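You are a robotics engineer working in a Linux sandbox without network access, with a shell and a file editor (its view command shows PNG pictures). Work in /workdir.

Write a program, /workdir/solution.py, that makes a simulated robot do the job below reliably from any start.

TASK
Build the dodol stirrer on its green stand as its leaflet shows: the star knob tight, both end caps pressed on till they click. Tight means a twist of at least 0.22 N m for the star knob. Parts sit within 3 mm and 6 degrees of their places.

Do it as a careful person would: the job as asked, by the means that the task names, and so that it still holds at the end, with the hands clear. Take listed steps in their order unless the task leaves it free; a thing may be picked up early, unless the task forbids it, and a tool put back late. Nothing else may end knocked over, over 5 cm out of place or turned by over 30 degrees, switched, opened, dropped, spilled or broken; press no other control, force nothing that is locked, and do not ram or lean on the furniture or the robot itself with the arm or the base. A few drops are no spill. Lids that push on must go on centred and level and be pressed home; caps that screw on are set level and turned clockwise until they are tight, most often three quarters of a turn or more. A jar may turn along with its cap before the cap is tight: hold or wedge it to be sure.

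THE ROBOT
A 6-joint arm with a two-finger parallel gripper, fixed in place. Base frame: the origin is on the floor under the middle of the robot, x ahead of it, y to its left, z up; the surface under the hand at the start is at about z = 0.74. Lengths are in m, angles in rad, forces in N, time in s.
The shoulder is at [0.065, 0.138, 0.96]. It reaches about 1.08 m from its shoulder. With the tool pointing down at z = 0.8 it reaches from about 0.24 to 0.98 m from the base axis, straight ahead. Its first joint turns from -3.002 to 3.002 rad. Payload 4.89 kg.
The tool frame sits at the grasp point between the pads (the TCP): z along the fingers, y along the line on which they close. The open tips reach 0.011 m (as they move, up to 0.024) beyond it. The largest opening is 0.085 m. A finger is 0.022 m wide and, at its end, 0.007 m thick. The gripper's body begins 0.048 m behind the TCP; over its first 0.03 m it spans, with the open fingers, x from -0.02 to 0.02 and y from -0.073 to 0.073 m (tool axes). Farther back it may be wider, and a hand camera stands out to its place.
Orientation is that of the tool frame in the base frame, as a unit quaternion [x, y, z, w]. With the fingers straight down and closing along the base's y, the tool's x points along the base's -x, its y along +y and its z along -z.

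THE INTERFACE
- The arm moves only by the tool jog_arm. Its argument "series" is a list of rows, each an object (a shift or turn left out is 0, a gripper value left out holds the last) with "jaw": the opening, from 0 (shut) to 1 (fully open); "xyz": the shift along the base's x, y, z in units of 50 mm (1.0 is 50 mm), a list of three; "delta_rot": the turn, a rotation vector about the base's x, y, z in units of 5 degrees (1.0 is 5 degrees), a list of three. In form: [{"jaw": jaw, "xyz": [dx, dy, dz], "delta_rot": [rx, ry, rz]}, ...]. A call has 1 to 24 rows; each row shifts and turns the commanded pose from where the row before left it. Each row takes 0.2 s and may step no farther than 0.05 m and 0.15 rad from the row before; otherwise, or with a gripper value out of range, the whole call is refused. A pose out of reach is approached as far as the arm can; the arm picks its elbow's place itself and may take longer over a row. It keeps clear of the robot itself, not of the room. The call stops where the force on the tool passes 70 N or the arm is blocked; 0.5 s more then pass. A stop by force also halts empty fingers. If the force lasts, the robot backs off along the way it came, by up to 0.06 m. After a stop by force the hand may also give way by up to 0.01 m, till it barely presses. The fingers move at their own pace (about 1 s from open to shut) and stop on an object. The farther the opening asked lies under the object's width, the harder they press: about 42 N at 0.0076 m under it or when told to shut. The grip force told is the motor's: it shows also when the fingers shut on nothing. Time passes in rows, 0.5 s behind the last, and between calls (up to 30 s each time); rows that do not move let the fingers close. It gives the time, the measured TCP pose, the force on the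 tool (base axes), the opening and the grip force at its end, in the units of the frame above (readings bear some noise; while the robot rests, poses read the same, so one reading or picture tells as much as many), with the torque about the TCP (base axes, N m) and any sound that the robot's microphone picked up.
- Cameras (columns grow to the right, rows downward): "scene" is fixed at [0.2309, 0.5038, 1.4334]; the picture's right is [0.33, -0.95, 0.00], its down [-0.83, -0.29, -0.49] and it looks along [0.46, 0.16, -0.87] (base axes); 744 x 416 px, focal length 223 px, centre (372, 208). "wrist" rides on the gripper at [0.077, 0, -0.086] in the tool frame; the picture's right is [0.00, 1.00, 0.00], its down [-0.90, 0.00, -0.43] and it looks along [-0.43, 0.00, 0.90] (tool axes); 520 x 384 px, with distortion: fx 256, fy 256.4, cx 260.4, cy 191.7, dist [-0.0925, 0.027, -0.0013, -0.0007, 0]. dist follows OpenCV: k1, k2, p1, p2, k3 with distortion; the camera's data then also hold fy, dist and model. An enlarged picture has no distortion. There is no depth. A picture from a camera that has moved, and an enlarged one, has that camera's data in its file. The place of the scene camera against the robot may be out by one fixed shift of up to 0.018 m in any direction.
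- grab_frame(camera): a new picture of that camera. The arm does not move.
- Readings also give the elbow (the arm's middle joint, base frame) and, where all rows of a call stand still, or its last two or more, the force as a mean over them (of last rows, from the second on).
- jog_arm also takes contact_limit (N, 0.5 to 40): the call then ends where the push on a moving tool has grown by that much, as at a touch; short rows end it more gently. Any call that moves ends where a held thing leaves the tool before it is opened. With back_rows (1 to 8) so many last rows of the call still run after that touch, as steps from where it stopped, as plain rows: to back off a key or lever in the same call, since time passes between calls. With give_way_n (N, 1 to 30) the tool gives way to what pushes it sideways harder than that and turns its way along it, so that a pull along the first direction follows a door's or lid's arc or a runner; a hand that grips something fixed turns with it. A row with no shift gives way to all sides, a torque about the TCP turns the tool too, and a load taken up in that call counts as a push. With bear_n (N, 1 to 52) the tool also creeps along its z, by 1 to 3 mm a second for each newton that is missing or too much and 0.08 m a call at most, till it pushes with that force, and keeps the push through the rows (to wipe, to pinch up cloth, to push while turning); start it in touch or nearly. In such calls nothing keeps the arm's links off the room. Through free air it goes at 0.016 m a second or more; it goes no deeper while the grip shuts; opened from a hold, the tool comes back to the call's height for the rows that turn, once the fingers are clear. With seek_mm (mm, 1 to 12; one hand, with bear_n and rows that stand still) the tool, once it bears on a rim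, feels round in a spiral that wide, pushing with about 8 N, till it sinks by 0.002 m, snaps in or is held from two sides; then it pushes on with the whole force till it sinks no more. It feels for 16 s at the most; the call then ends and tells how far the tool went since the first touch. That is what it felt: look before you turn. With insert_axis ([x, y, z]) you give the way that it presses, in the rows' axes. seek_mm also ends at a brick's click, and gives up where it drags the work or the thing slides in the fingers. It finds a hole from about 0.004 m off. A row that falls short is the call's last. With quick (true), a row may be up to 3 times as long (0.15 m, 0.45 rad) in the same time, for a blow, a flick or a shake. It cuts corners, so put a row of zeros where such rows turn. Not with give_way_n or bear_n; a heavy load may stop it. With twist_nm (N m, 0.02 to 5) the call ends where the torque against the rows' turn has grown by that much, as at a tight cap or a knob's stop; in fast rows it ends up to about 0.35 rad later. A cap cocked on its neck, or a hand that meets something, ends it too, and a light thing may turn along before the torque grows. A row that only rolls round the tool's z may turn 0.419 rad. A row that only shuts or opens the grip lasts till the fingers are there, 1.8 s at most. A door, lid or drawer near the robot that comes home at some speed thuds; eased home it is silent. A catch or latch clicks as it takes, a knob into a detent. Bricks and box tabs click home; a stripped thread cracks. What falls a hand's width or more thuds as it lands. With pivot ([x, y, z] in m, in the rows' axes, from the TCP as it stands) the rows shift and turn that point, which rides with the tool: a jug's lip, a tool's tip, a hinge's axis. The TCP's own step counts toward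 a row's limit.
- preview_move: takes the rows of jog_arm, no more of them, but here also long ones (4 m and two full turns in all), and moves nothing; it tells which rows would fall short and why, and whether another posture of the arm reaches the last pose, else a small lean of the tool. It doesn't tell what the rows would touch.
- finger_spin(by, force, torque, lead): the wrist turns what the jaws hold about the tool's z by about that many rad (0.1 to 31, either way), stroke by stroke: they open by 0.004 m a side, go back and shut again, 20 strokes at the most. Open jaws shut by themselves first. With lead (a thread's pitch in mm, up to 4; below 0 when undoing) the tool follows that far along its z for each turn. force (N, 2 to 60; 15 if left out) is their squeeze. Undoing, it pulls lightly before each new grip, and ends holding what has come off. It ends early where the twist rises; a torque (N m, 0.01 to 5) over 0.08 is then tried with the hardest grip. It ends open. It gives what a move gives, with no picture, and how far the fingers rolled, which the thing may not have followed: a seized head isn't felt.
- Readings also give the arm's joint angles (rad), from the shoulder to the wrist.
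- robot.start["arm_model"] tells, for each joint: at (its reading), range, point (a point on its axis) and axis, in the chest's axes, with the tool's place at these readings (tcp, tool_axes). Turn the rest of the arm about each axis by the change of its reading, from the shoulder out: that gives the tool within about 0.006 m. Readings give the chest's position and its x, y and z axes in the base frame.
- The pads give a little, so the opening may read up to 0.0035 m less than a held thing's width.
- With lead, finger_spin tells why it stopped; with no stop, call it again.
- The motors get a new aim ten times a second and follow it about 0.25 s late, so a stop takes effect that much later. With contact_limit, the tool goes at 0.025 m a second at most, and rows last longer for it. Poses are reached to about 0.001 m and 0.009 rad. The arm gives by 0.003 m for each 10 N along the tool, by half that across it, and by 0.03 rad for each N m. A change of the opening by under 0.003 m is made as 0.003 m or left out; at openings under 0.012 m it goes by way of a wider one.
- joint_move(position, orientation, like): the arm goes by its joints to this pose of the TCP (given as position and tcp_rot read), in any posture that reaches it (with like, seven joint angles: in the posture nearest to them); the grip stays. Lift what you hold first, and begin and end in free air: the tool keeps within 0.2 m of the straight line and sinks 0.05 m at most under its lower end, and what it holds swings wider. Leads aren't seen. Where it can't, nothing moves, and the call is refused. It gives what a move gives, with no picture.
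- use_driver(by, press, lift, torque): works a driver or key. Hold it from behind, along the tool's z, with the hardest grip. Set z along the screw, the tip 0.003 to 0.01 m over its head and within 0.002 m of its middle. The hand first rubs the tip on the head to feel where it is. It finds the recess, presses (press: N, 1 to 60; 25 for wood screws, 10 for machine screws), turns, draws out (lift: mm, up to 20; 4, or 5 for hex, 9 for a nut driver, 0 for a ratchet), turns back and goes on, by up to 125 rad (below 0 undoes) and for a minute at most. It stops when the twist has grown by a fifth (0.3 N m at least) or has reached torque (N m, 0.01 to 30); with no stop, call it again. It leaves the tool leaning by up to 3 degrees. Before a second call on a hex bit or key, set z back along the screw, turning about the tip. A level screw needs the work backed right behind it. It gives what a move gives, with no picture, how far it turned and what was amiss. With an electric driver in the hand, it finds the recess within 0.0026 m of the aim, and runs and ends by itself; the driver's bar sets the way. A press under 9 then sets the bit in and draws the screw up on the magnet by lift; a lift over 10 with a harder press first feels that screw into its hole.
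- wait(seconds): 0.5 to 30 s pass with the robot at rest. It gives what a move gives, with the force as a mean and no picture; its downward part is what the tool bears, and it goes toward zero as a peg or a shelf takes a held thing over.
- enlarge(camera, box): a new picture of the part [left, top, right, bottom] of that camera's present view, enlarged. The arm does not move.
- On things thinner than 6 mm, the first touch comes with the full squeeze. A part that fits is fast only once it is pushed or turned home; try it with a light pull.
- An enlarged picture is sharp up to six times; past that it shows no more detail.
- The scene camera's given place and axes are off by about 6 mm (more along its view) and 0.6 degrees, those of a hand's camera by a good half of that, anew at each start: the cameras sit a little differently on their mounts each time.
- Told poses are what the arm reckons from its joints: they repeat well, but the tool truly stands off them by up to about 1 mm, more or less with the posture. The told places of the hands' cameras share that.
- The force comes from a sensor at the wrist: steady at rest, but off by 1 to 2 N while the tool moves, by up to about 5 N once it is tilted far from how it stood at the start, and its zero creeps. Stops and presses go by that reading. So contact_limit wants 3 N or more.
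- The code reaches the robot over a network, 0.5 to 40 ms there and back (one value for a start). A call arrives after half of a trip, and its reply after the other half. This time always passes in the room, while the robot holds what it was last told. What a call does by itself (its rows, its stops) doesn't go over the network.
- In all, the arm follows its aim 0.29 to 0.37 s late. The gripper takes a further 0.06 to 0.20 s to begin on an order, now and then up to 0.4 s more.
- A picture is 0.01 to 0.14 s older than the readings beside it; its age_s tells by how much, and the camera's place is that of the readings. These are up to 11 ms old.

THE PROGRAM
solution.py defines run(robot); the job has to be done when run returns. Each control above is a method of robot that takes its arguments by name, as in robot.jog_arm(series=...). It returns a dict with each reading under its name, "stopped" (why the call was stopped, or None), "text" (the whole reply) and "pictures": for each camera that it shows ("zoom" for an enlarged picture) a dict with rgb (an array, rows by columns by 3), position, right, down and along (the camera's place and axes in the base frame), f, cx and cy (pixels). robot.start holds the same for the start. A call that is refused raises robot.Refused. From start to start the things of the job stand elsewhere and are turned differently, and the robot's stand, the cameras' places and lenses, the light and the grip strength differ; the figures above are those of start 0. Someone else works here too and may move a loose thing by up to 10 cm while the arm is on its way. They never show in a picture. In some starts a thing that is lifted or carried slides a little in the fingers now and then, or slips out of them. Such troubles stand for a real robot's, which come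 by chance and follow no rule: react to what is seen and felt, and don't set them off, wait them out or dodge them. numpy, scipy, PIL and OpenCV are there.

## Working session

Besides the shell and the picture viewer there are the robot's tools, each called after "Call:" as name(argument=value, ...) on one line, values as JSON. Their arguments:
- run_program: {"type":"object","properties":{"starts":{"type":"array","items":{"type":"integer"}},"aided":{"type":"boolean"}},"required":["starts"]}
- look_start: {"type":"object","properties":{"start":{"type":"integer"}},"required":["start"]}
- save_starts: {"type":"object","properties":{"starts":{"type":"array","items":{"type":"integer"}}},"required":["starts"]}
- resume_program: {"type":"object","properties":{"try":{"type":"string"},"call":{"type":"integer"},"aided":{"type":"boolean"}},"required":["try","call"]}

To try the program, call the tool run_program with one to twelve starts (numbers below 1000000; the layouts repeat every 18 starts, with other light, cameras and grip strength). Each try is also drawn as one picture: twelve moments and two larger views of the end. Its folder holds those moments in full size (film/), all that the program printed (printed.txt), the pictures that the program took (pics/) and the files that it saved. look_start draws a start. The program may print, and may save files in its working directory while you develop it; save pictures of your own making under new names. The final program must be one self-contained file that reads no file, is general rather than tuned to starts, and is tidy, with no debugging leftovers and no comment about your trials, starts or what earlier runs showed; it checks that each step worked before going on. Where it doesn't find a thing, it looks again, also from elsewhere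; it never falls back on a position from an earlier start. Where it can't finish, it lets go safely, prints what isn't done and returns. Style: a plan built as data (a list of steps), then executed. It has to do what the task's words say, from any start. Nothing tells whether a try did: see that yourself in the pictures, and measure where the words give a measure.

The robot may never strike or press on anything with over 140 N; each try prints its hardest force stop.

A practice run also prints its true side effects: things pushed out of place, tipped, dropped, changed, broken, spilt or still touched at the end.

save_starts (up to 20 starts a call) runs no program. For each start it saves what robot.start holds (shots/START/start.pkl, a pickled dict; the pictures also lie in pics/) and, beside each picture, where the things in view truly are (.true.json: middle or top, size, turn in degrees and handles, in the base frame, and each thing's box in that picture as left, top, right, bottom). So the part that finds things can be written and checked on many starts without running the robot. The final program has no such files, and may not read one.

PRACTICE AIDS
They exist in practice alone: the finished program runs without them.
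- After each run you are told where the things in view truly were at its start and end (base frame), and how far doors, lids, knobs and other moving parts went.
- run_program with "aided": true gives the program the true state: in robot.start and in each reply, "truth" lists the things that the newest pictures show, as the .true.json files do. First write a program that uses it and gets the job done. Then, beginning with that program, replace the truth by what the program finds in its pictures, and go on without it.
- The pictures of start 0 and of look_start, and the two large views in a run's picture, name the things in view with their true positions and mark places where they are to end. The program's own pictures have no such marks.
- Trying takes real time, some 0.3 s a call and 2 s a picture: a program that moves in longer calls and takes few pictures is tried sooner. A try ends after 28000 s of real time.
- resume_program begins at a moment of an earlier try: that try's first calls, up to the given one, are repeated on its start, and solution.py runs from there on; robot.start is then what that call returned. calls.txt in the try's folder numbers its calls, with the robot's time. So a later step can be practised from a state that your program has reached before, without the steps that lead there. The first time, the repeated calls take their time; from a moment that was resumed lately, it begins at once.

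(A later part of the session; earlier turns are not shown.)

```bash
cd /workdir; mkdir -p tmp; python3 - <<'E'
import pickle, json, numpy as np, cv2
for k in range(3):
    ims=[]
    for i in range(6*k,6*k+6):
        s=pickle.load(open(f'shots/{i}/start.pkl','rb'))
        im=s['pictures']['scene']['rgb'][:,:,::-1].copy()
        cv2.putText(im,str(i),(5,25),0,0.9,(0,0,255),2)
        ims.append(im)
    m=np.vstack([np.hstack(ims[j:j+2]) for j in (0,2,4)])
    cv2.imwrite(f'tmp/m{k}.png',m)
E
```

```text
(no output)
```

View /workdir/tmp/m0.png

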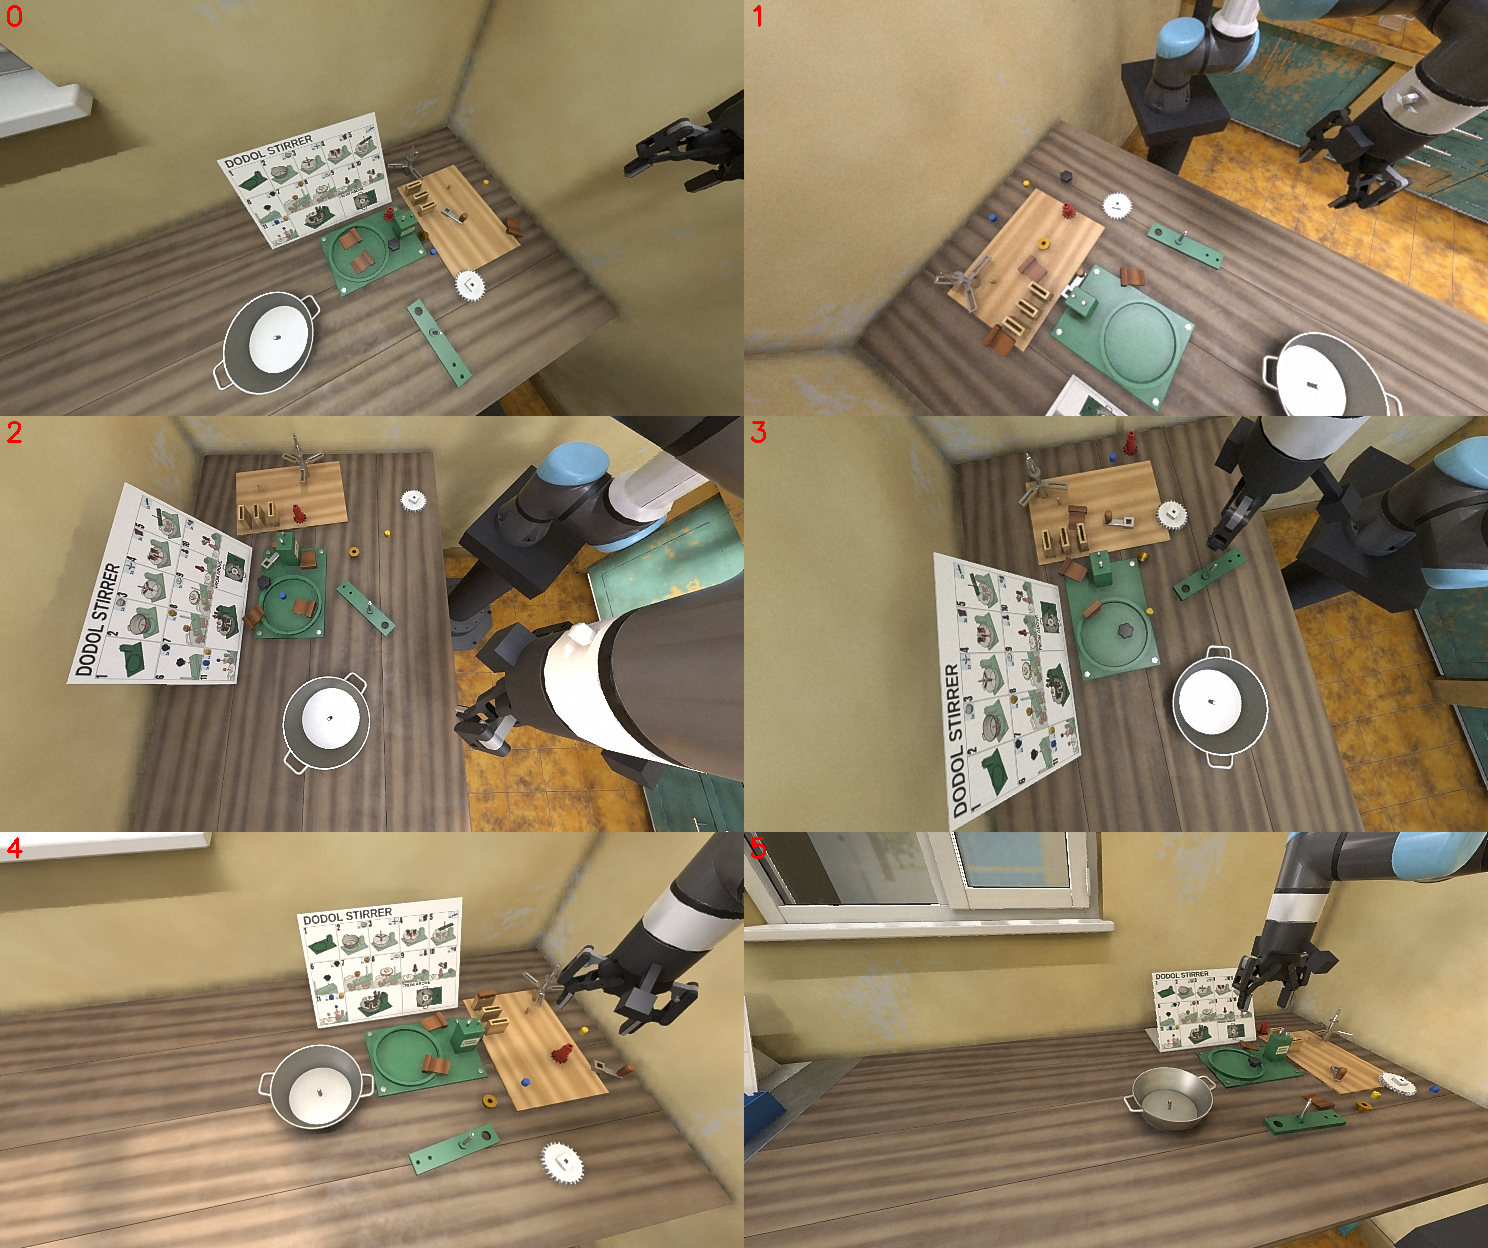

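View /workdir/tmp/m1.png

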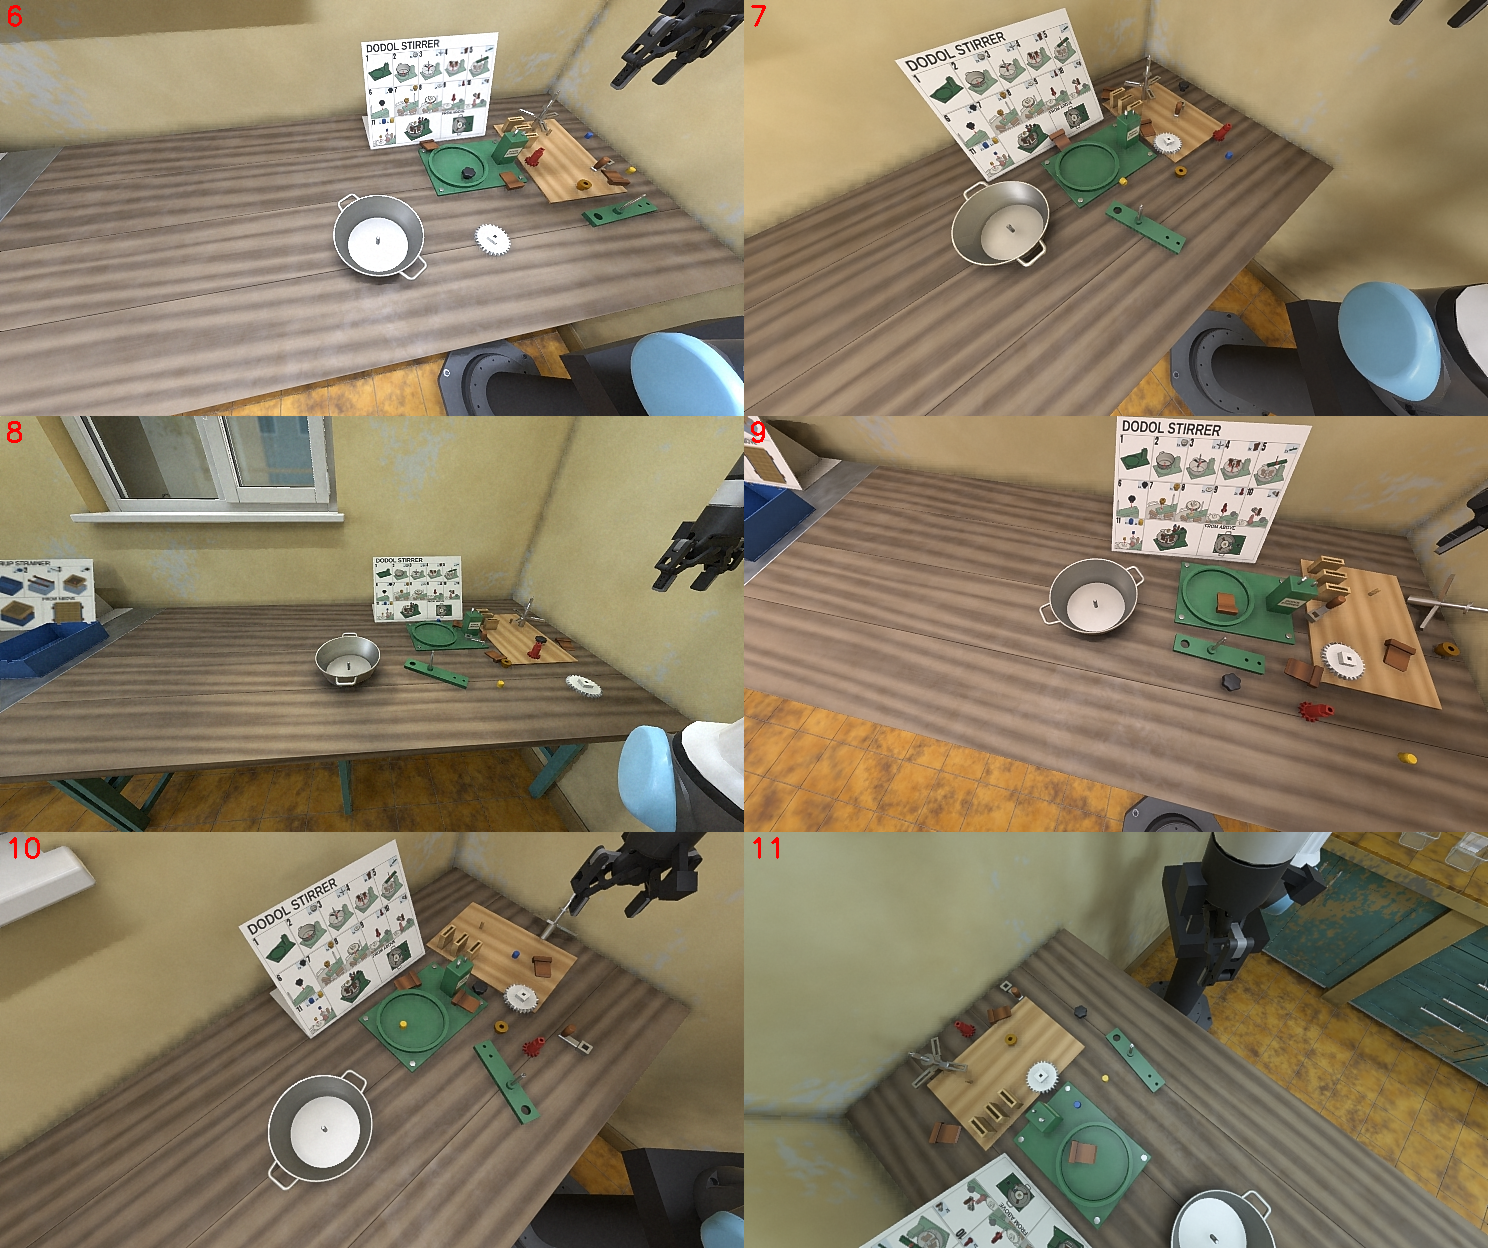

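View /workdir/tmp/m2.png

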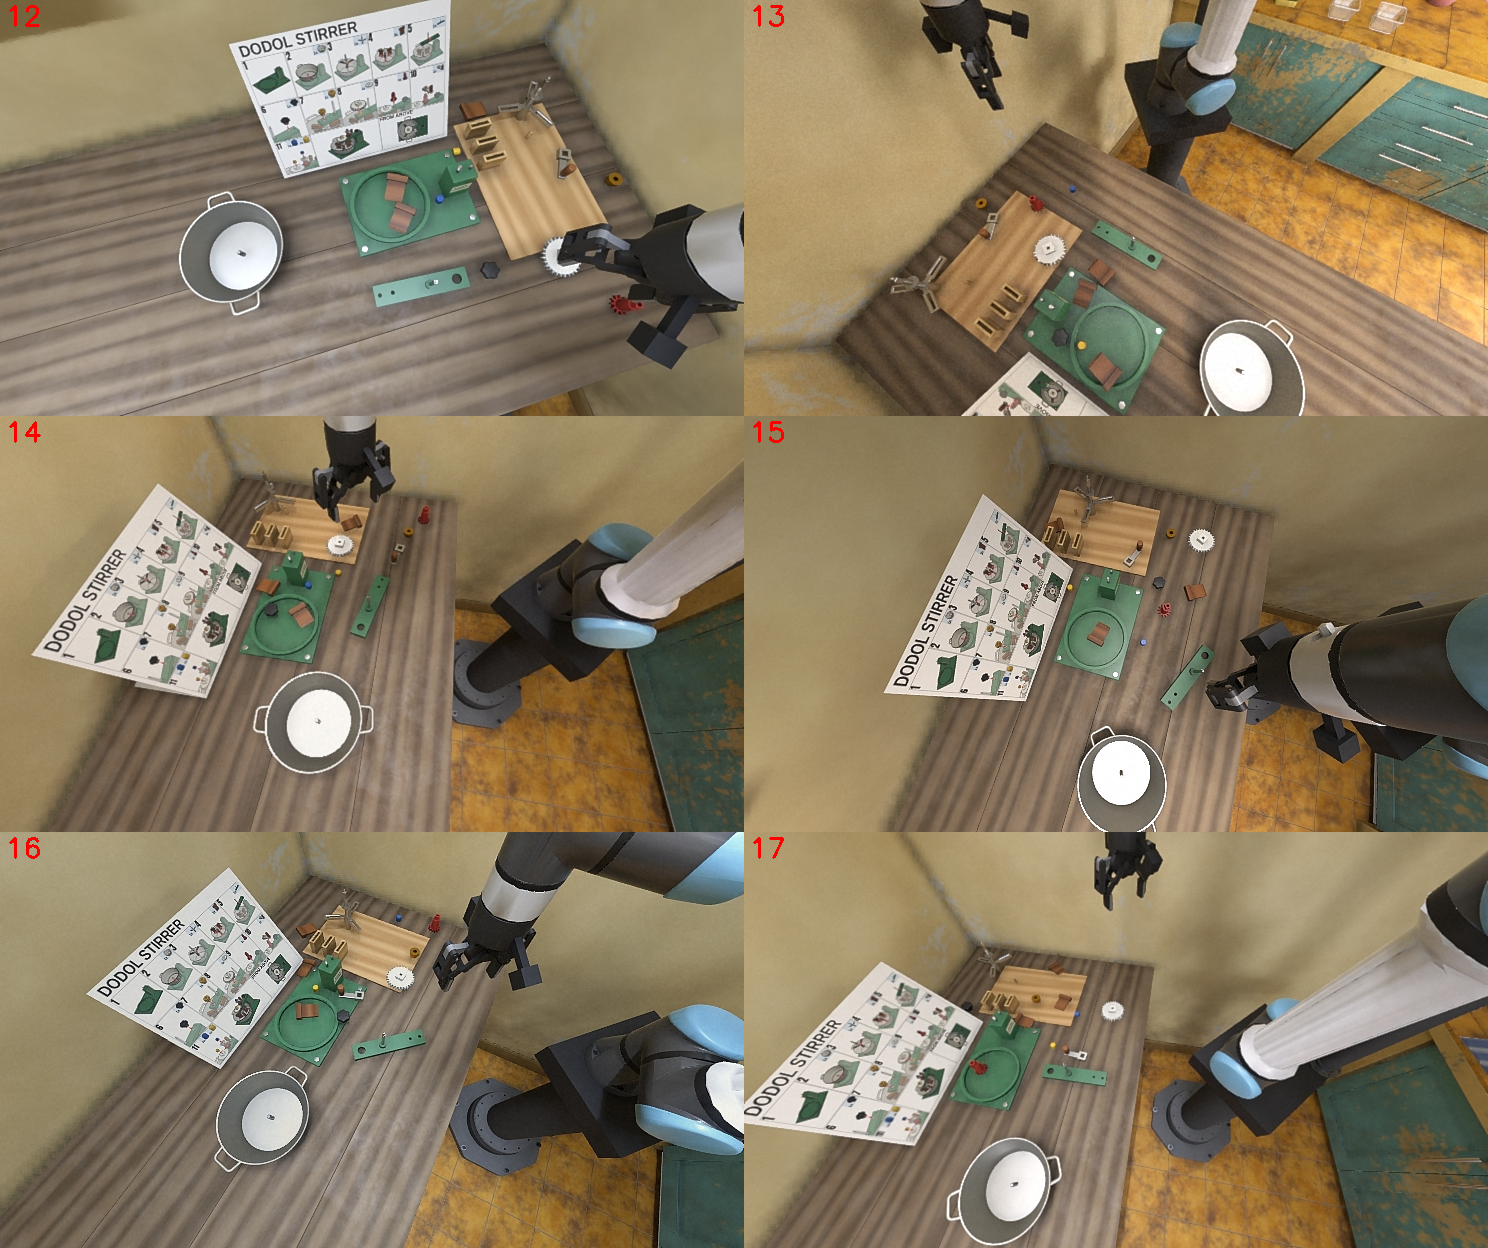

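```bash
cd /workdir; cat > solution.py <<'E'
import numpy as np, cv2
def run(robot):
    def z(box,name,cam='scene'):
        r=robot.enlarge(camera=cam,box=box)
        p=r['pictures']['zoom']
        print(name,p['rgb'].shape,{k:v for k,v in p.items() if k!='rgb'}, r.keys())
        cv2.imwrite(name+'.png',p['rgb'][:,:,::-1])
    z([220,0,460,185],'leaf')
    z([235,35,355,120],'l1')
    z([335,15,455,100],'l2')
    z([255,85,375,180],'l3')
    z([335,65,455,160],'l4')
    z([330,140,490,260],'stand')
    z([450,70,600,190],'board')
    z([360,240,520,320],'arm')
    z([170,185,300,320],'pan')
    print(robot.start['truth'])
    print([a for a in dir(robot) if not a.startswith('_')])
E
```

```text
(no output)
```

Call:
run_program(starts=[12], aided=true)

```text
start 12: the program ran to its end; ended at 0 s after 9 calls; force stops 0; side effects: none; picture: runs/002_start12/film.png
truly, at the start (base frame, m): stirrer pan middle [0.195, 0.808, 0.776], turned 140.0 degrees; paddle shaft middle [0.821, 0.406, 0.821], turned 128.0 degrees; stirrer paddle middle [0.795, 0.505, 0.746], turned -134.0 degrees; stirrer paddle middle [0.438, 0.537, 0.756], turned 96.0 degrees; stirrer paddle middle [0.497, 0.583, 0.756], turned 107.0 degrees; gear arm middle [0.323, 0.43, 0.786], turned 131.0 degrees; brass bush middle [0.766, 0.137, 0.751], turned 139.0 degrees; large gear middle [0.531, 0.186, 0.756], turned 18.0 degrees; small gear middle [0.494, 0.043, 0.769], turned -160.0 degrees; crank middle [0.75, 0.256, 0.772], turned -165.0 degrees; star knob middle [0.425, 0.316, 0.753], turned -151.0 degrees; yellow end cap middle [0.659, 0.497, 0.749], turned 46.0 degrees; blue end cap middle [0.52, 0.48, 0.758], turned 3.0 degrees; stirrer parts board middle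 [0.686, 0.318, 0.769], turned -45.0 degrees
truly, at the end (base frame, m): stirrer pan middle [0.195, 0.808, 0.776], turned 140.0 degrees; paddle shaft middle [0.821, 0.406, 0.821], turned 128.0 degrees; stirrer paddle middle [0.795, 0.505, 0.746], turned -134.0 degrees; stirrer paddle middle [0.438, 0.537, 0.756], turned 96.0 degrees; stirrer paddle middle [0.497, 0.583, 0.756], turned 107.0 degrees; gear arm middle [0.323, 0.43, 0.786], turned 131.0 degrees; brass bush middle [0.766, 0.137, 0.751], turned 139.0 degrees; large gear middle [0.531, 0.186, 0.756], turned 18.0 degrees; small gear middle [0.494, 0.043, 0.769], turned -160.0 degrees; crank middle [0.75, 0.256, 0.772], turned -165.0 degrees; star knob middle [0.425, 0.316, 0.753], turned -151.0 degrees; yellow end cap middle [0.659, 0.497, 0.749], turned 46.0 degrees; blue end cap middle [0.52, 0.48, 0.758], turned 3.0 degrees; stirrer parts board middle [0.686, 0.318, 0.769], turned -45.0 degrees
ge_s': 0.046} dict_keys(['stopped', 'text', '4.65 times; it has an f, cx and cy of its own', 'truth', 'pictures'])
pan (416, 744, 3) {'position': array([0.2265, 0.5034, 1.4396]), 'right': array([ 0.466 , -0.8848,  0.    ]), 'down': array([-0.8419, -0.4435, -0.3074]), 'along': array([ 0.2719,  0.1432, -0.9516]), 'f': 952.6, 'cx': 794.2, 'cy': 70.9, 'age_s': 0.019} dict_keys(['stopped', 'text', '3.08 times; it has an f, cx and cy of its own', 'truth', 'pictures'])
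[{'name': 'stirrer pan', 'centre': [0.195, 0.808, 0.776], 'size': [0.207, 0.269, 0.072], 'yaw': 140.0, 'tilt': 0, 'foot_top_z': [0.74, 0.812]}, {'name': 'paddle shaft', 'centre': [0.821, 0.406, 0.821], 'size': [0.121, 0.139, 0.146], 'yaw': 128.0, 'tilt': 0, 'foot_top_z': [0.748, 0.894]}, {'name': 'stirrer paddle', 'centre': [0.795, 0.505, 0.746], 'size': [0.05, 0.016, 0.064], 'yaw': -134.0, 'tilt': 83, 'foot_top_z': [0.734, 0.758]}, {'name': 'stirrer paddle', 'centre': [0.438, 0.537, 0.756], 'size': [0.05, 0.016, 0.064], 'yaw': 96.0, 'tilt': 83, 'foot_top_z': [0.744, 0.768]}, {'name': 'stirrer paddle', 'centre': [0.497, 0.583, 0.756], 'size': [0.05, 0.016, 0.064], 'yaw': 107.0, 'tilt': 83, 'foot_top_z': [0.744, 0.768]}, {'name': 'gear arm', 'centre': [0.323, 0.43, 0.786], 'size': [0.206, 0.044, 0.092], 'yaw': 131.0, 'tilt': 0, 'foot_top_z': [0.74, 0.832]}, {'name': 'brass bush', 'centre': [0.766, 0.137, 0.751], 'size': [0.031, 0.031, 0.023], 'yaw': 139.0, 'tilt': 0, 'foot_top_z': [0.74, 0.763]}, {'name': 'large gear', 'centre': [0.531, 0.186, 0.756], 'size': [0.089, 0.089, 0.022], 'yaw': 18.0, 'tilt': 7, 'foot_top_z': [0.738, 0.774]}, {'name': 'small gear', 'centre': [0.494, 0.043, 0.769], 'size': [0.041, 0.041, 0.058], 'yaw': -160.0, 'tilt': 0, 'foot_top_z': [0.74, 0.798]}, {'name': 'crank', 'centre': [0.75, 0.256, 0.772], 'size': [0.078, 0.027, 0.048], 'yaw': -165.0, 'tilt': 0, 'foot_top_z': [0.748, 0.796]}, {'name': 'star knob', 'centre': [0.425, 0.316, 0.753], 'size': [0.039, 0.034, 0.027], 'yaw': -151.0, 'tilt': 0, 'foot_top_z': [0.74, 0.767]}, {'name': 'yellow end cap', 'centre': [0.659, 0.497, 0.749], 'size': [0.018, 0.018, 0.016], 'yaw': 46.0, 'tilt': 86, 'foot_top_z': [0.736, 0.762]}, {'name': 'blue end cap', 'centre': [0.52, 0.48, 0.758], 'size': [0.018, 0.018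, 0.016], 'yaw': 3.0, 'tilt': 0, 'foot_top_z': [0.75, 0.766]}, {'name': 'stirrer parts board', 'centre': [0.686, 0.318, 0.769], 'size': [0.25, 0.36, 0.058], 'yaw': -45.0, 'tilt': 0, 'foot_top_z': [0.74, 0.798]}]
['Refused', 'start']
```

```bash
cd /workdir; ls -R runs/002_start12; cat runs/002_start12/calls.txt; head -c 1500 runs/002_start12/printed.txt
```

```text
runs/002_start12:
arm.png
board.png
calls.txt
film
film.png
l1.png
l2.png
l3.png
l4.png
leaf.png
pan.png
pics
printed.txt
solution.py
stand.png

runs/002_start12/film:
00_0s.png
01_0s.png
02_0s.png
03_0s.png
04_0s.png
05_0s.png
06_0s.png
07_0s.png
08_0s.png
09_0s.png
10_0s.png
11_0s.png

runs/002_start12/pics:
000_scene.json
000_scene.png
000_wrist.json
000_wrist.png
001_zoom.json
001_zoom.png
002_zoom.json
002_zoom.png
003_zoom.json
003_zoom.png
004_zoom.json
004_zoom.png
005_zoom.json
005_zoom.png
006_zoom.json
006_zoom.png
007_zoom.json
007_zoom.png
008_zoom.json
008_zoom.png
009_zoom.json
009_zoom.png
1 0.0 s enlarge
2 0.1 s enlarge
3 0.1 s enlarge
4 0.2 s enlarge
5 0.2 s enlarge
6 0.3 s enlarge
7 0.3 s enlarge
8 0.3 s enlarge
9 0.4 s enlarge
leaf (416, 744, 3) {'position': array([0.2265, 0.5034, 1.4396]), 'right': array([ 0.466 , -0.8848,  0.    ]), 'down': array([-0.8419, -0.4435, -0.3074]), 'along': array([ 0.2719,  0.1432, -0.9516]), 'f': 695.1, 'cx': 444.0, 'cy': 467.7, 'age_s': 0.017} dict_keys(['stopped', 'text', '2.25 times; it has an f, cx and cy of its own', 'truth', 'pictures'])
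l1 (416, 744, 3) {'position': array([0.2265, 0.5034, 1.4396]), 'right': array([ 0.466 , -0.8848,  0.    ]), 'down': array([-0.8419, -0.4435, -0.3074]), 'along': array([ 0.2719,  0.1432, -0.9516]), 'f': 1513.0, 'cx': 748.8, 'cy': 846.7, 'age_s': 0.033} dict_keys(['stopped', 'text', '4.89 times; it has an f, cx and cy of its own', 'truth', 'pictures'])
l2 (416, 744, 3) {'position': array([0.2265, 0.5034, 1.4396]), 'right': array([ 0.466 , -0.8848,  0.    ]), 'down': array([-0.8419, -0.4435, -0.3074]), 'along': array([ 0.2719,  0.1432, -0.9516]), 'f': 1513.0, 'cx': 259.4, 'cy': 944.6, 'age_s': 0.05} dict_keys(['stopped', 'text', '4.89 times; it has an f, cx and cy of its own', 'truth', 'pictures'])
l3 (416, 744, 3) {'position': array([0.2265, 0.5034, 1.4396]), 'right': array([ 0.466 , -0.8848,  0.    ]), 'down': array([-0.8419, -0.4435, -0.3074]), 'along': array([ 0.2719,  0.1432, -0.9516]), 'f': 1353.7, 'cx': 621.6, 'cy': 538.6, 'age_s': 0.023} dict_keys(['stopped', 'text', '4.38 times; it has an f, cx and cy of its own', 'truth', 'pictures'])
l4 (416, 744, 3) {'position': array([0.2265, 0.5034, 1.4396]), 'right': array([ 0.466 , 
```

View /workdir/runs/002_start12/film.png

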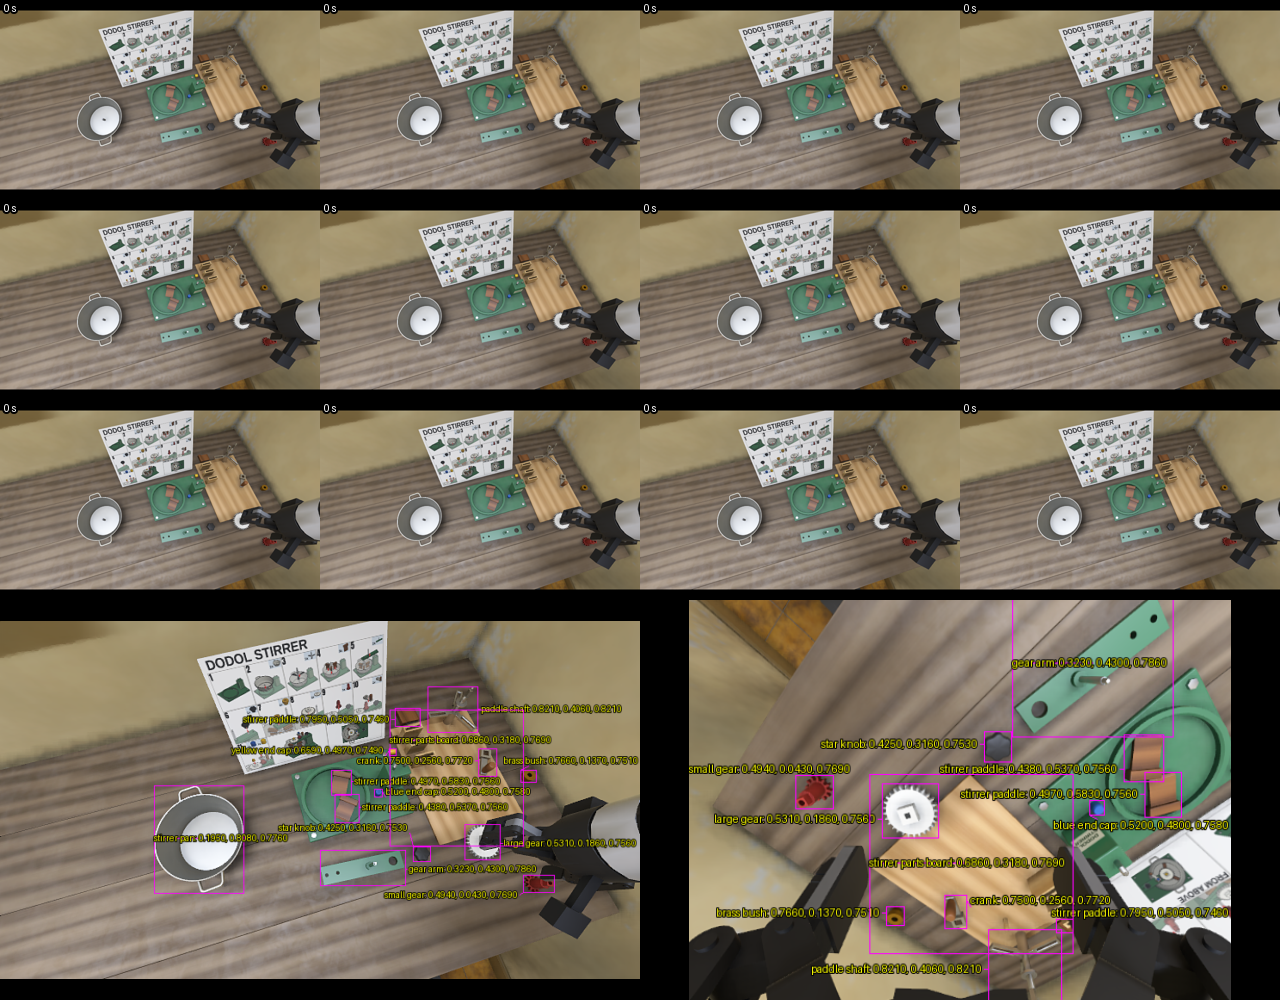

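```bash
cd /workdir; python3 - <<'E'
import cv2, numpy as np
d='runs/002_start12/'
r=lambda n: cv2.imread(d+n+'.png')
cv2.imwrite('tmp/a.png',np.vstack([np.hstack([r('l1'),r('l2')]),np.hstack([r('l3'),r('l4')])]))
cv2.imwrite('tmp/b.png',np.vstack([np.hstack([r('stand'),r('board')]),np.hstack([r('arm'),r('pan')])]))
E
```

```text
(no output)
```

View /workdir/tmp/a.png

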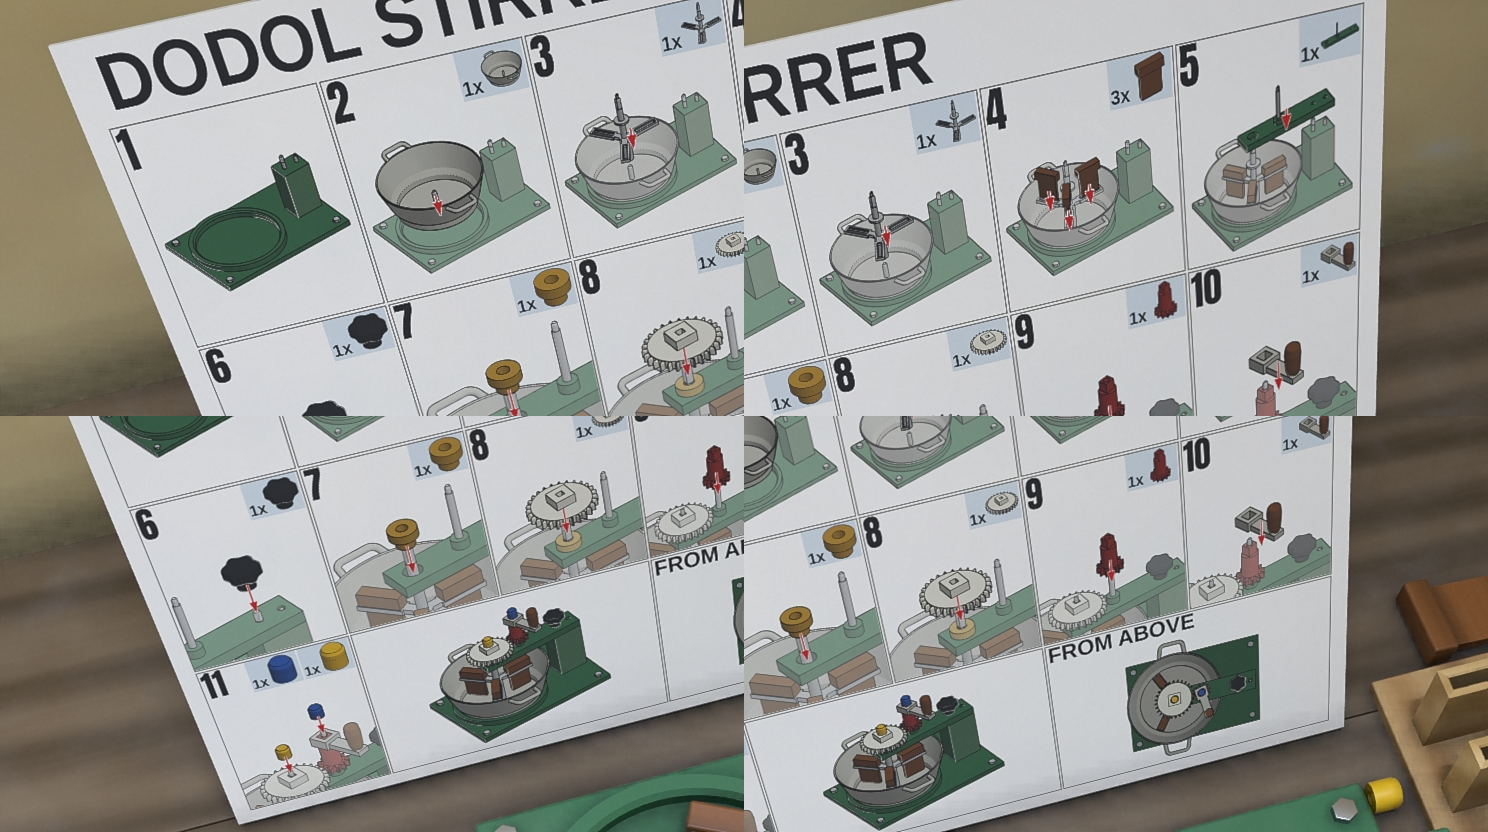

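View /workdir/tmp/b.png

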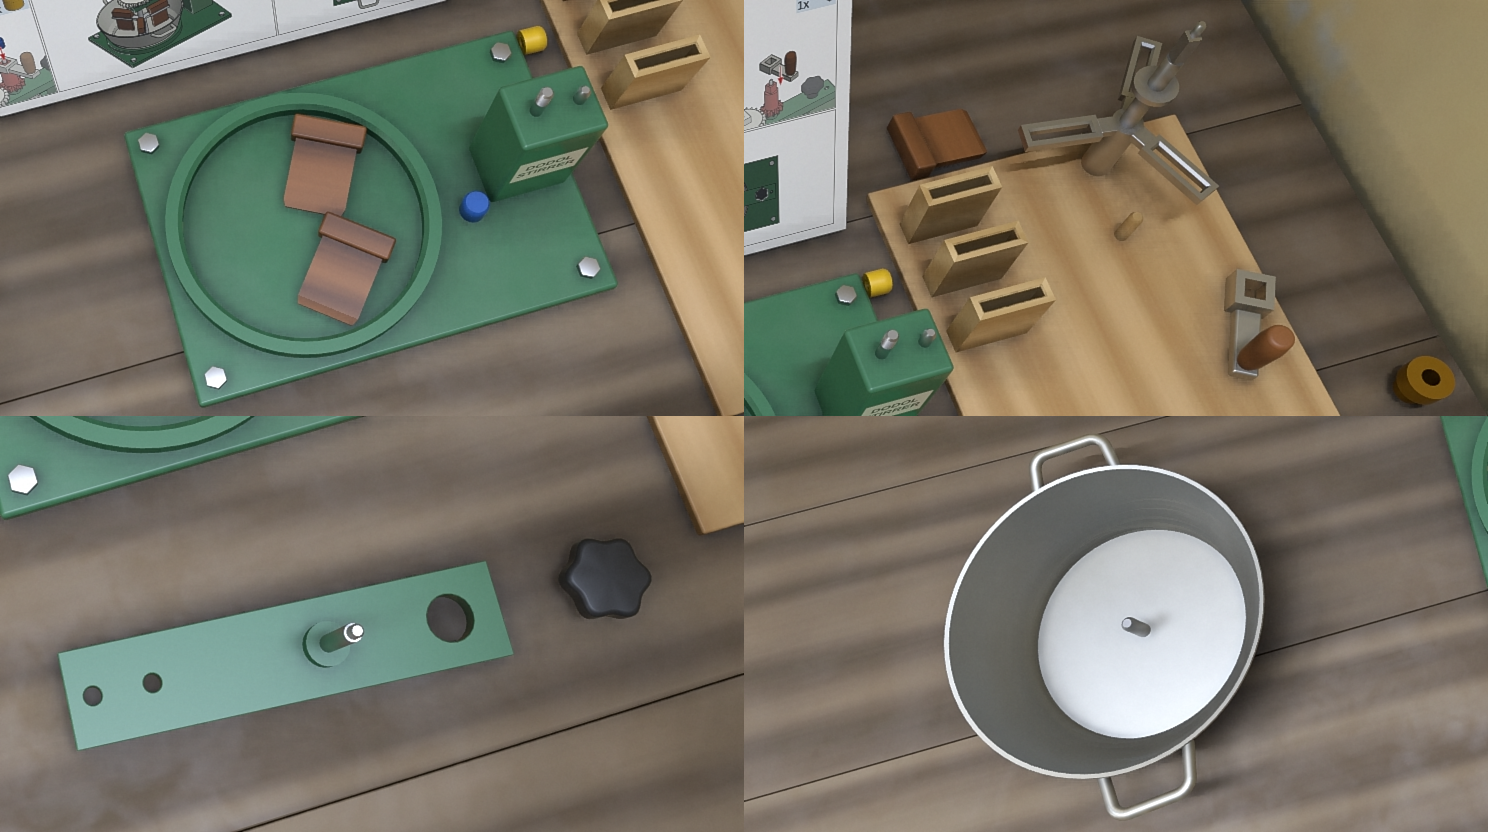

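```bash
cd /workdir; cat > solution.py <<'E'
import numpy as np, cv2, time, os, sys
def run(robot):
    print(os.getcwd(), os.path.exists('/workdir/shots'), sys.version, os.cpu_count())
    def show(r):
        print({k:v for k,v in r.items() if k not in('pictures','truth')}, list(r.get('pictures',{}).keys()))
    t=time.time()
    r=robot.jog_arm(series=[{'xyz':[0,0,0.5]}]*4); show(r); print(time.time()-t); t=time.time()
    r=robot.preview_move(series=[{'xyz':[12,0,0]}]); show(r); print(time.time()-t); t=time.time()
    r=robot.joint_move(position=[0.4,0.4,1.1],orientation=[0,1,0,0]); show(r); print(time.time()-t); t=time.time()
    r=robot.grab_frame(camera='wrist'); show(r); print(time.time()-t); t=time.time()
    r=robot.enlarge(camera='wrist',box=[0,0,520,384]); show(r); print({k:v for k,v in r['pictures']['zoom'].items() if k!='rgb'},r['pictures']['zoom']['rgb'].shape); print(time.time()-t); t=time.time()
    r=robot.enlarge(camera='wrist',box=[200,150,280,210]); show(r); print({k:v for k,v in r['pictures']['zoom'].items() if k!='rgb'}); print(time.time()-t); t=time.time()
    r=robot.wait(seconds=1); show(r); print(time.time()-t); t=time.time()
    r=robot.jog_arm(series=[{'jaw':0}]); show(r); print(time.time()-t); t=time.time()
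    r=robot.jog_arm(series=[{'jaw':0.5,'delta_rot':[0,0,1]}]*24); show(r); print(time.time()-t); t=time.time()
E
```

```text
(no output)
```

Call:
run_program(starts=[12])

```text
start 12: the program ran to its end; ended at 13 s after 9 calls; force stops 0; side effects: none; picture: runs/003_start12/film.png
truly, at the start (base frame, m): stirrer pan middle [0.195, 0.808, 0.776], turned 140.0 degrees; paddle shaft middle [0.821, 0.406, 0.821], turned 128.0 degrees; stirrer paddle middle [0.795, 0.505, 0.746], turned -134.0 degrees; stirrer paddle middle [0.438, 0.537, 0.756], turned 96.0 degrees; stirrer paddle middle [0.497, 0.583, 0.756], turned 107.0 degrees; gear arm middle [0.323, 0.43, 0.786], turned 131.0 degrees; brass bush middle [0.766, 0.137, 0.751], turned 139.0 degrees; large gear middle [0.531, 0.186, 0.756], turned 18.0 degrees; small gear middle [0.494, 0.043, 0.769], turned -160.0 degrees; crank middle [0.75, 0.256, 0.772], turned -165.0 degrees; star knob middle [0.425, 0.316, 0.753], turned -151.0 degrees; yellow end cap middle [0.659, 0.497, 0.749], turned 46.0 degrees; blue end cap middle [0.52, 0.48, 0.758], turned 3.0 degrees; stirrer parts board middle [0.686, 0.318, 0.769], turned -45.0 degrees
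truly, at the end (base frame, m): stirrer pan middle [0.195, 0.808, 0.776], turned 140.0 degrees; paddle shaft middle [0.821, 0.406, 0.821], turned 128.0 degrees; stirrer paddle middle [0.795, 0.505, 0.746], turned -134.0 degrees; stirrer paddle middle [0.438, 0.537, 0.756], turned 96.0 degrees; stirrer paddle middle [0.497, 0.583, 0.756], turned 107.0 degrees; gear arm middle [0.323, 0.43, 0.786], turned 131.0 degrees; large gear middle [0.531, 0.186, 0.756], turned 18.0 degrees; small gear middle [0.494, 0.043, 0.769], turned -160.0 degrees; star knob middle [0.425, 0.316, 0.753], turned -151.0 degrees; yellow end cap middle [0.659, 0.497, 0.749], turned 46.0 degrees; blue end cap middle [0.52, 0.48, 0.758], turned 3.0 degrees
1.0, 0.0, 0.0], [0.0, 1.0, 0.0], [0.0, 0.0, 1.0]]', 'time_s': 5.0, 'position': [0.4004, 0.3994, 1.1005], 'tcp_rot': [0.0, 1.0, 0.0, 0.0], 'wrist_force': [0.5, -0.5, -0.1], 'mean force': [0.44, -0.29, -0.06], 'torque': [0.06, 0.06, 0.02], 'grip_width': 0.0852, 'grip_force': 0.1, 'joint angles': [0.607, 0.042, 0.0, 1.637, 1.677, 1.571, 0.607], 'elbow': [0.071, 0.0161, 1.3851], 'chest position': [-0.0001, 0.0001, 0.9601], 'chest axes': [[1.0, 0.0, 0.0], [0.0, 1.0, 0.0], [0.0, 0.0, 1.0]]} []
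1.1568493843078613
{'stopped': None, 'text': "time_s: 7.6\nposition: [0.3999, 0.4002, 1.1004]\ntcp_rot: [0.0, 1.0, 0.0, 0.0]\nwrist_force: [0.1, 0.1, -1.1]\nmean force: [0.41, -0.26, -0.13]\ntorque: [-0.01, 0.01, 0.01]\ngrip_width: 0.0\ngrip_force: 19.4\njoint angles: [0.609, 0.044, 0.0, 1.635, 1.677, 1.571, 0.609]\nelbow: [0.071, 0.0161, 1.3851]\njoints allow a turn about the tool's z of: [2.443, -3.665]\nchest position: [-0.0001, 0.0001, 0.9601]\nchest axes: [[1.0, 0.0, 0.0], [0.0, 1.0, 0.0], [0.0, 0.0, 1.0]]", 'time_s': 7.6, 'position': [0.3999, 0.4002, 1.1004], 'tcp_rot': [0.0, 1.0, 0.0, 0.0], 'wrist_force': [0.1, 0.1, -1.1], 'mean force': [0.41, -0.26, -0.13], 'torque': [-0.01, 0.01, 0.01], 'grip_width': 0.0, 'grip_force': 19.4, 'joint angles': [0.609, 0.044, 0.0, 1.635, 1.677, 1.571, 0.609], 'elbow': [0.071, 0.0161, 1.3851], "joints allow a turn about the tool's z of": [2.443, -3.665], 'chest position': [-0.0001, 0.0001, 0.9601], 'chest axes': [[1.0, 0.0, 0.0], [0.0, 1.0, 0.0], [0.0, 0.0, 1.0]]} []
2.2875113487243652
{'stopped': None, 'text': "time_s: 13.0\nposition: [0.3999, 0.4004, 1.1]\ntcp_rot: [0.866, -0.5, -0.001, 0.001]\nwrist_force: [0.2, 0.3, 0.0]\ntorque: [-0.05, 0.04, 0.01]\ngrip_width: 0.0428\ngrip_force: 0.1\njoint angles: [0.607, 0.044, 0.0, 1.634, 1.676, 1.569, -1.487]\nelbow: [0.0712, 0.0169, 1.3848]\njoints allow a turn about the tool's z of: [4.538, -1.571]\nchest position: [-0.0001, 0.0001, 0.9601]\nchest axes: [[1.0, 0.0, 0.0], [0.0, 1.0, 0.0], [0.0, 0.0, 1.0]]", 'time_s': 13.0, 'position': [0.3999, 0.4004, 1.1], 'tcp_rot': [0.866, -0.5, -0.001, 0.001], 'wrist_force': [0.2, 0.3, 0.0], 'torque': [-0.05, 0.04, 0.01], 'grip_width': 0.0428, 'grip_force': 0.1, 'joint angles': [0.607, 0.044, 0.0, 1.634, 1.676, 1.569, -1.487], 'elbow': [0.0712, 0.0169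, 1.3848], "joints allow a turn about the tool's z of": [4.538, -1.571], 'chest position': [-0.0001, 0.0001, 0.9601], 'chest axes': [[1.0, 0.0, 0.0], [0.0, 1.0, 0.0], [0.0, 0.0, 1.0]]} []
4.4557273387908936
```

```bash
cd /workdir; cat runs/003*/printed.txt; ls runs/003*/pics
```

```text
/workdir/runs/003_start12 True 3.13.15 (main, Aug  5 2026, 12:25:43) [GCC 15.3.0] 2
{'stopped': None, 'text': "time_s: 1.4\nposition: [0.4069, 0.2657, 1.138]\ntcp_rot: [0.0, 1.0, 0.0, 0.0]\nwrist_force: [0.5, 0.6, -0.7]\ntorque: [-0.08, 0.1, 0.0]\ngrip_width: 0.0852\ngrip_force: 0.0\njoint angles: [0.342, -0.18, 0.0, 1.745, 1.566, 1.571, 0.342]\nelbow: [-0.0141, -0.019, 1.378]\njoints allow a turn about the tool's z of: [2.618, -3.316]\nchest position: [-0.0001, 0.0001, 0.9601]\nchest axes: [[1.0, 0.0, 0.0], [0.0, 1.0, 0.0], [0.0, 0.0, 1.0]]", 'time_s': 1.4, 'position': [0.4069, 0.2657, 1.138], 'tcp_rot': [0.0, 1.0, 0.0, 0.0], 'wrist_force': [0.5, 0.6, -0.7], 'torque': [-0.08, 0.1, 0.0], 'grip_width': 0.0852, 'grip_force': 0.0, 'joint angles': [0.342, -0.18, 0.0, 1.745, 1.566, 1.571, 0.342], 'elbow': [-0.0141, -0.019, 1.378], "joints allow a turn about the tool's z of": [2.618, -3.316], 'chest position': [-0.0001, 0.0001, 0.9601], 'chest axes': [[1.0, 0.0, 0.0], [0.0, 1.0, 0.0], [0.0, 0.0, 1.0]]} []
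0.9779171943664551
{'stopped': None, 'text': 'would fall short: row 1 (row 1: joint 3 at its end (1 is at the shoulder); short by 0.179 m and 0.0 rad; no clear posture reaches the last pose from here)', 'would fall short': 'row 1 (row 1: joint 3 at its end (1 is at the shoulder); short by 0.179 m and 0.0 rad; no clear posture reaches the last pose from here)'} []
0.09641146659851074
{'stopped': None, 'text': 'time_s: 3.4\nposition: [0.4003, 0.3995, 1.1005]\ntcp_rot: [0.0, 1.0, 0.0, 0.0]\nwrist_force: [0.4, -0.3, 0.0]\ntorque: [0.03, 0.04, 0.02]\ngrip_width: 0.0852\ngrip_force: 0.0\njoint angles: [0.607, 0.042, 0.0, 1.637, 1.679, 1.571, 0.607]\nelbow: [0.071, 0.0161, 1.3851]\nchest position: [-0.0001, 0.0001, 0.9601]\nchest axes: [[1.0, 0.0, 0.0], [0.0, 1.0, 0.0], [0.0, 0.0, 1.0]]', 'time_s': 3.4, 'position': [0.4003, 0.3995, 1.1005], 'tcp_rot': [0.0, 1.0, 0.0, 0.0], 'wrist_force': [0.4, -0.3, 0.0], 'torque': [0.03, 0.04, 0.02], 'grip_width': 0.0852, 'grip_force': 0.0, 'joint angles': [0.607, 0.042, 0.0, 1.637, 1.679, 1.571, 0.607], 'elbow': [0.071, 0.0161, 1.3851], 'chest position': [-0.0001, 0.0001, 0.9601], 'chest axes': [[1.0, 0.0, 0.0], [0.0, 1.0, 0.0], [0.0, 0.0, 1.0]]} []
1.216911792755127
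{'stopped': None, 'text': 'taken', 'taken': ''} ['wrist']
0.5675618648529053
{'stopped': None, 'text': '0.92 times; it has an f, cx and cy of its own', '0.92 times; it has an f, cx and cy of its own': ''} ['zoom']
{'position': array([0.3234, 0.3995, 1.1864]), 'right': array([-7.e-04,  1.e+00, -3.e-04]), 'down': array([9.031e-01, 8.000e-04, 4.295e-01]), 'along': array([ 0.4295,  0.    , -0.9031]), 'f': 235.4, 'cx': 259.5, 'cy': 191.1, 'age_s': 0.046} (385, 520, 3)
0.4455990791320801
{'stopped': None, 'text': '6.40 times; it has an f, cx and cy of its own', '6.40 times; it has an f, cx and cy of its own': ''} ['zoom']
{'position': array([0.3234, 0.3994, 1.1864]), 'right': array([-7.e-04,  1.e+00, -3.e-04]), 'down': array([9.031e-01, 8.000e-04, 4.295e-01]), 'along': array([ 0.4295,  0.    , -0.9031]), 'f': 1637.4, 'cx': 391.5, 'cy': 267.5, 'age_s': 0.042}
0.4147956371307373
{'stopped': None, 'text': 'time_s: 5.0\nposition: [0.4004, 0.3994, 1.1005]\ntcp_rot: [0.0, 1.0, 0.0, 0.0]\nwrist_force: [0.5, -0.5, -0.1]\nmean force: [0.44, -0.29, -0.06]\ntorque: [0.06, 0.06, 0.02]\ngrip_width: 0.0852\ngrip_force: 0.1\njoint angles: [0.607, 0.042, 0.0, 1.637, 1.677, 1.571, 0.607]\nelbow: [0.071, 0.0161, 1.3851]\nchest position: [-0.0001, 0.0001, 0.9601]\nchest axes: [[1.0, 0.0, 0.0], [0.0, 1.0, 0.0], [0.0, 0.0, 1.0]]', 'time_s': 5.0, 'position': [0.4004, 0.3994, 1.1005], 'tcp_rot': [0.0, 1.0, 0.0, 0.0], 'wrist_force': [0.5, -0.5, -0.1], 'mean force': [0.44, -0.29, -0.06], 'torque': [0.06, 0.06, 0.02], 'grip_width': 0.0852, 'grip_force': 0.1, 'joint angles': [0.607, 0.042, 0.0, 1.637, 1.677, 1.571, 0.607], 'elbow': [0.071, 0.0161, 1.3851], 'chest position': [-0.0001, 0.0001, 0.9601], 'chest axes': [[1.0, 0.0, 0.0], [0.0, 1.0, 0.0], [0.0, 0.0, 1.0]]} []
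1.1568493843078613
{'stopped': None, 'text': "time_s: 7.6\nposition: [0.3999, 0.4002, 1.1004]\ntcp_rot: [0.0, 1.0, 0.0, 0.0]\nwrist_force: [0.1, 0.1, -1.1]\nmean force: [0.41, -0.26, -0.13]\ntorque: [-0.01, 0.01, 0.01]\ngrip_width: 0.0\ngrip_force: 19.4\njoint angles: [0.609, 0.044, 0.0, 1.635, 1.677, 1.571, 0.609]\nelbow: [0.071, 0.0161, 1.3851]\njoints allow a turn about the tool's z of: [2.443, -3.665]\nchest position: [-0.0001, 0.0001, 0.9601]\nchest axes: [[1.0, 0.0, 0.0], [0.0, 1.0, 0.0], [0.0, 0.0, 1.0]]", 'time_s': 7.6, 'position': [0.3999, 0.4002, 1.1004], 'tcp_rot': [0.0, 1.0, 0.0, 0.0], 'wrist_force': [0.1, 0.1, -1.1], 'mean force': [0.41, -0.26, -0.13], 'torque': [-0.01, 0.01, 0.01], 'grip_width': 0.0, 'grip_force': 19.4, 'joint angles': [0.609, 0.044, 0.0, 1.635, 1.677, 1.571, 0.609], 'elbow': [0.071, 0.0161, 1.3851], "joints allow a turn about the tool's z of": [2.443, -3.665], 'chest position': [-0.0001, 0.0001, 0.9601], 'chest axes': [[1.0, 0.0, 0.0], [0.0, 1.0, 0.0], [0.0, 0.0, 1.0]]} []
2.2875113487243652
{'stopped': None, 'text': "time_s: 13.0\nposition: [0.3999, 0.4004, 1.1]\ntcp_rot: [0.866, -0.5, -0.001, 0.001]\nwrist_force: [0.2, 0.3, 0.0]\ntorque: [-0.05, 0.04, 0.01]\ngrip_width: 0.0428\ngrip_force: 0.1\njoint angles: [0.607, 0.044, 0.0, 1.634, 1.676, 1.569, -1.487]\nelbow: [0.0712, 0.0169, 1.3848]\njoints allow a turn about the tool's z of: [4.538, -1.571]\nchest position: [-0.0001, 0.0001, 0.9601]\nchest axes: [[1.0, 0.0, 0.0], [0.0, 1.0, 0.0], [0.0, 0.0, 1.0]]", 'time_s': 13.0, 'position': [0.3999, 0.4004, 1.1], 'tcp_rot': [0.866, -0.5, -0.001, 0.001], 'wrist_force': [0.2, 0.3, 0.0], 'torque': [-0.05, 0.04, 0.01], 'grip_width': 0.0428, 'grip_force': 0.1, 'joint angles': [0.607, 0.044, 0.0, 1.634, 1.676, 1.569, -1.487], 'elbow': [0.0712, 0.0169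, 1.3848], "joints allow a turn about the tool's z of": [4.538, -1.571], 'chest position': [-0.0001, 0.0001, 0.9601], 'chest axes': [[1.0, 0.0, 0.0], [0.0, 1.0, 0.0], [0.0, 0.0, 1.0]]} []
4.4557273387908936
000_scene.json
000_scene.png
000_wrist.json
000_wrist.png
004_wrist.json
004_wrist.png
005_zoom.json
005_zoom.png
006_zoom.json
006_zoom.png
```

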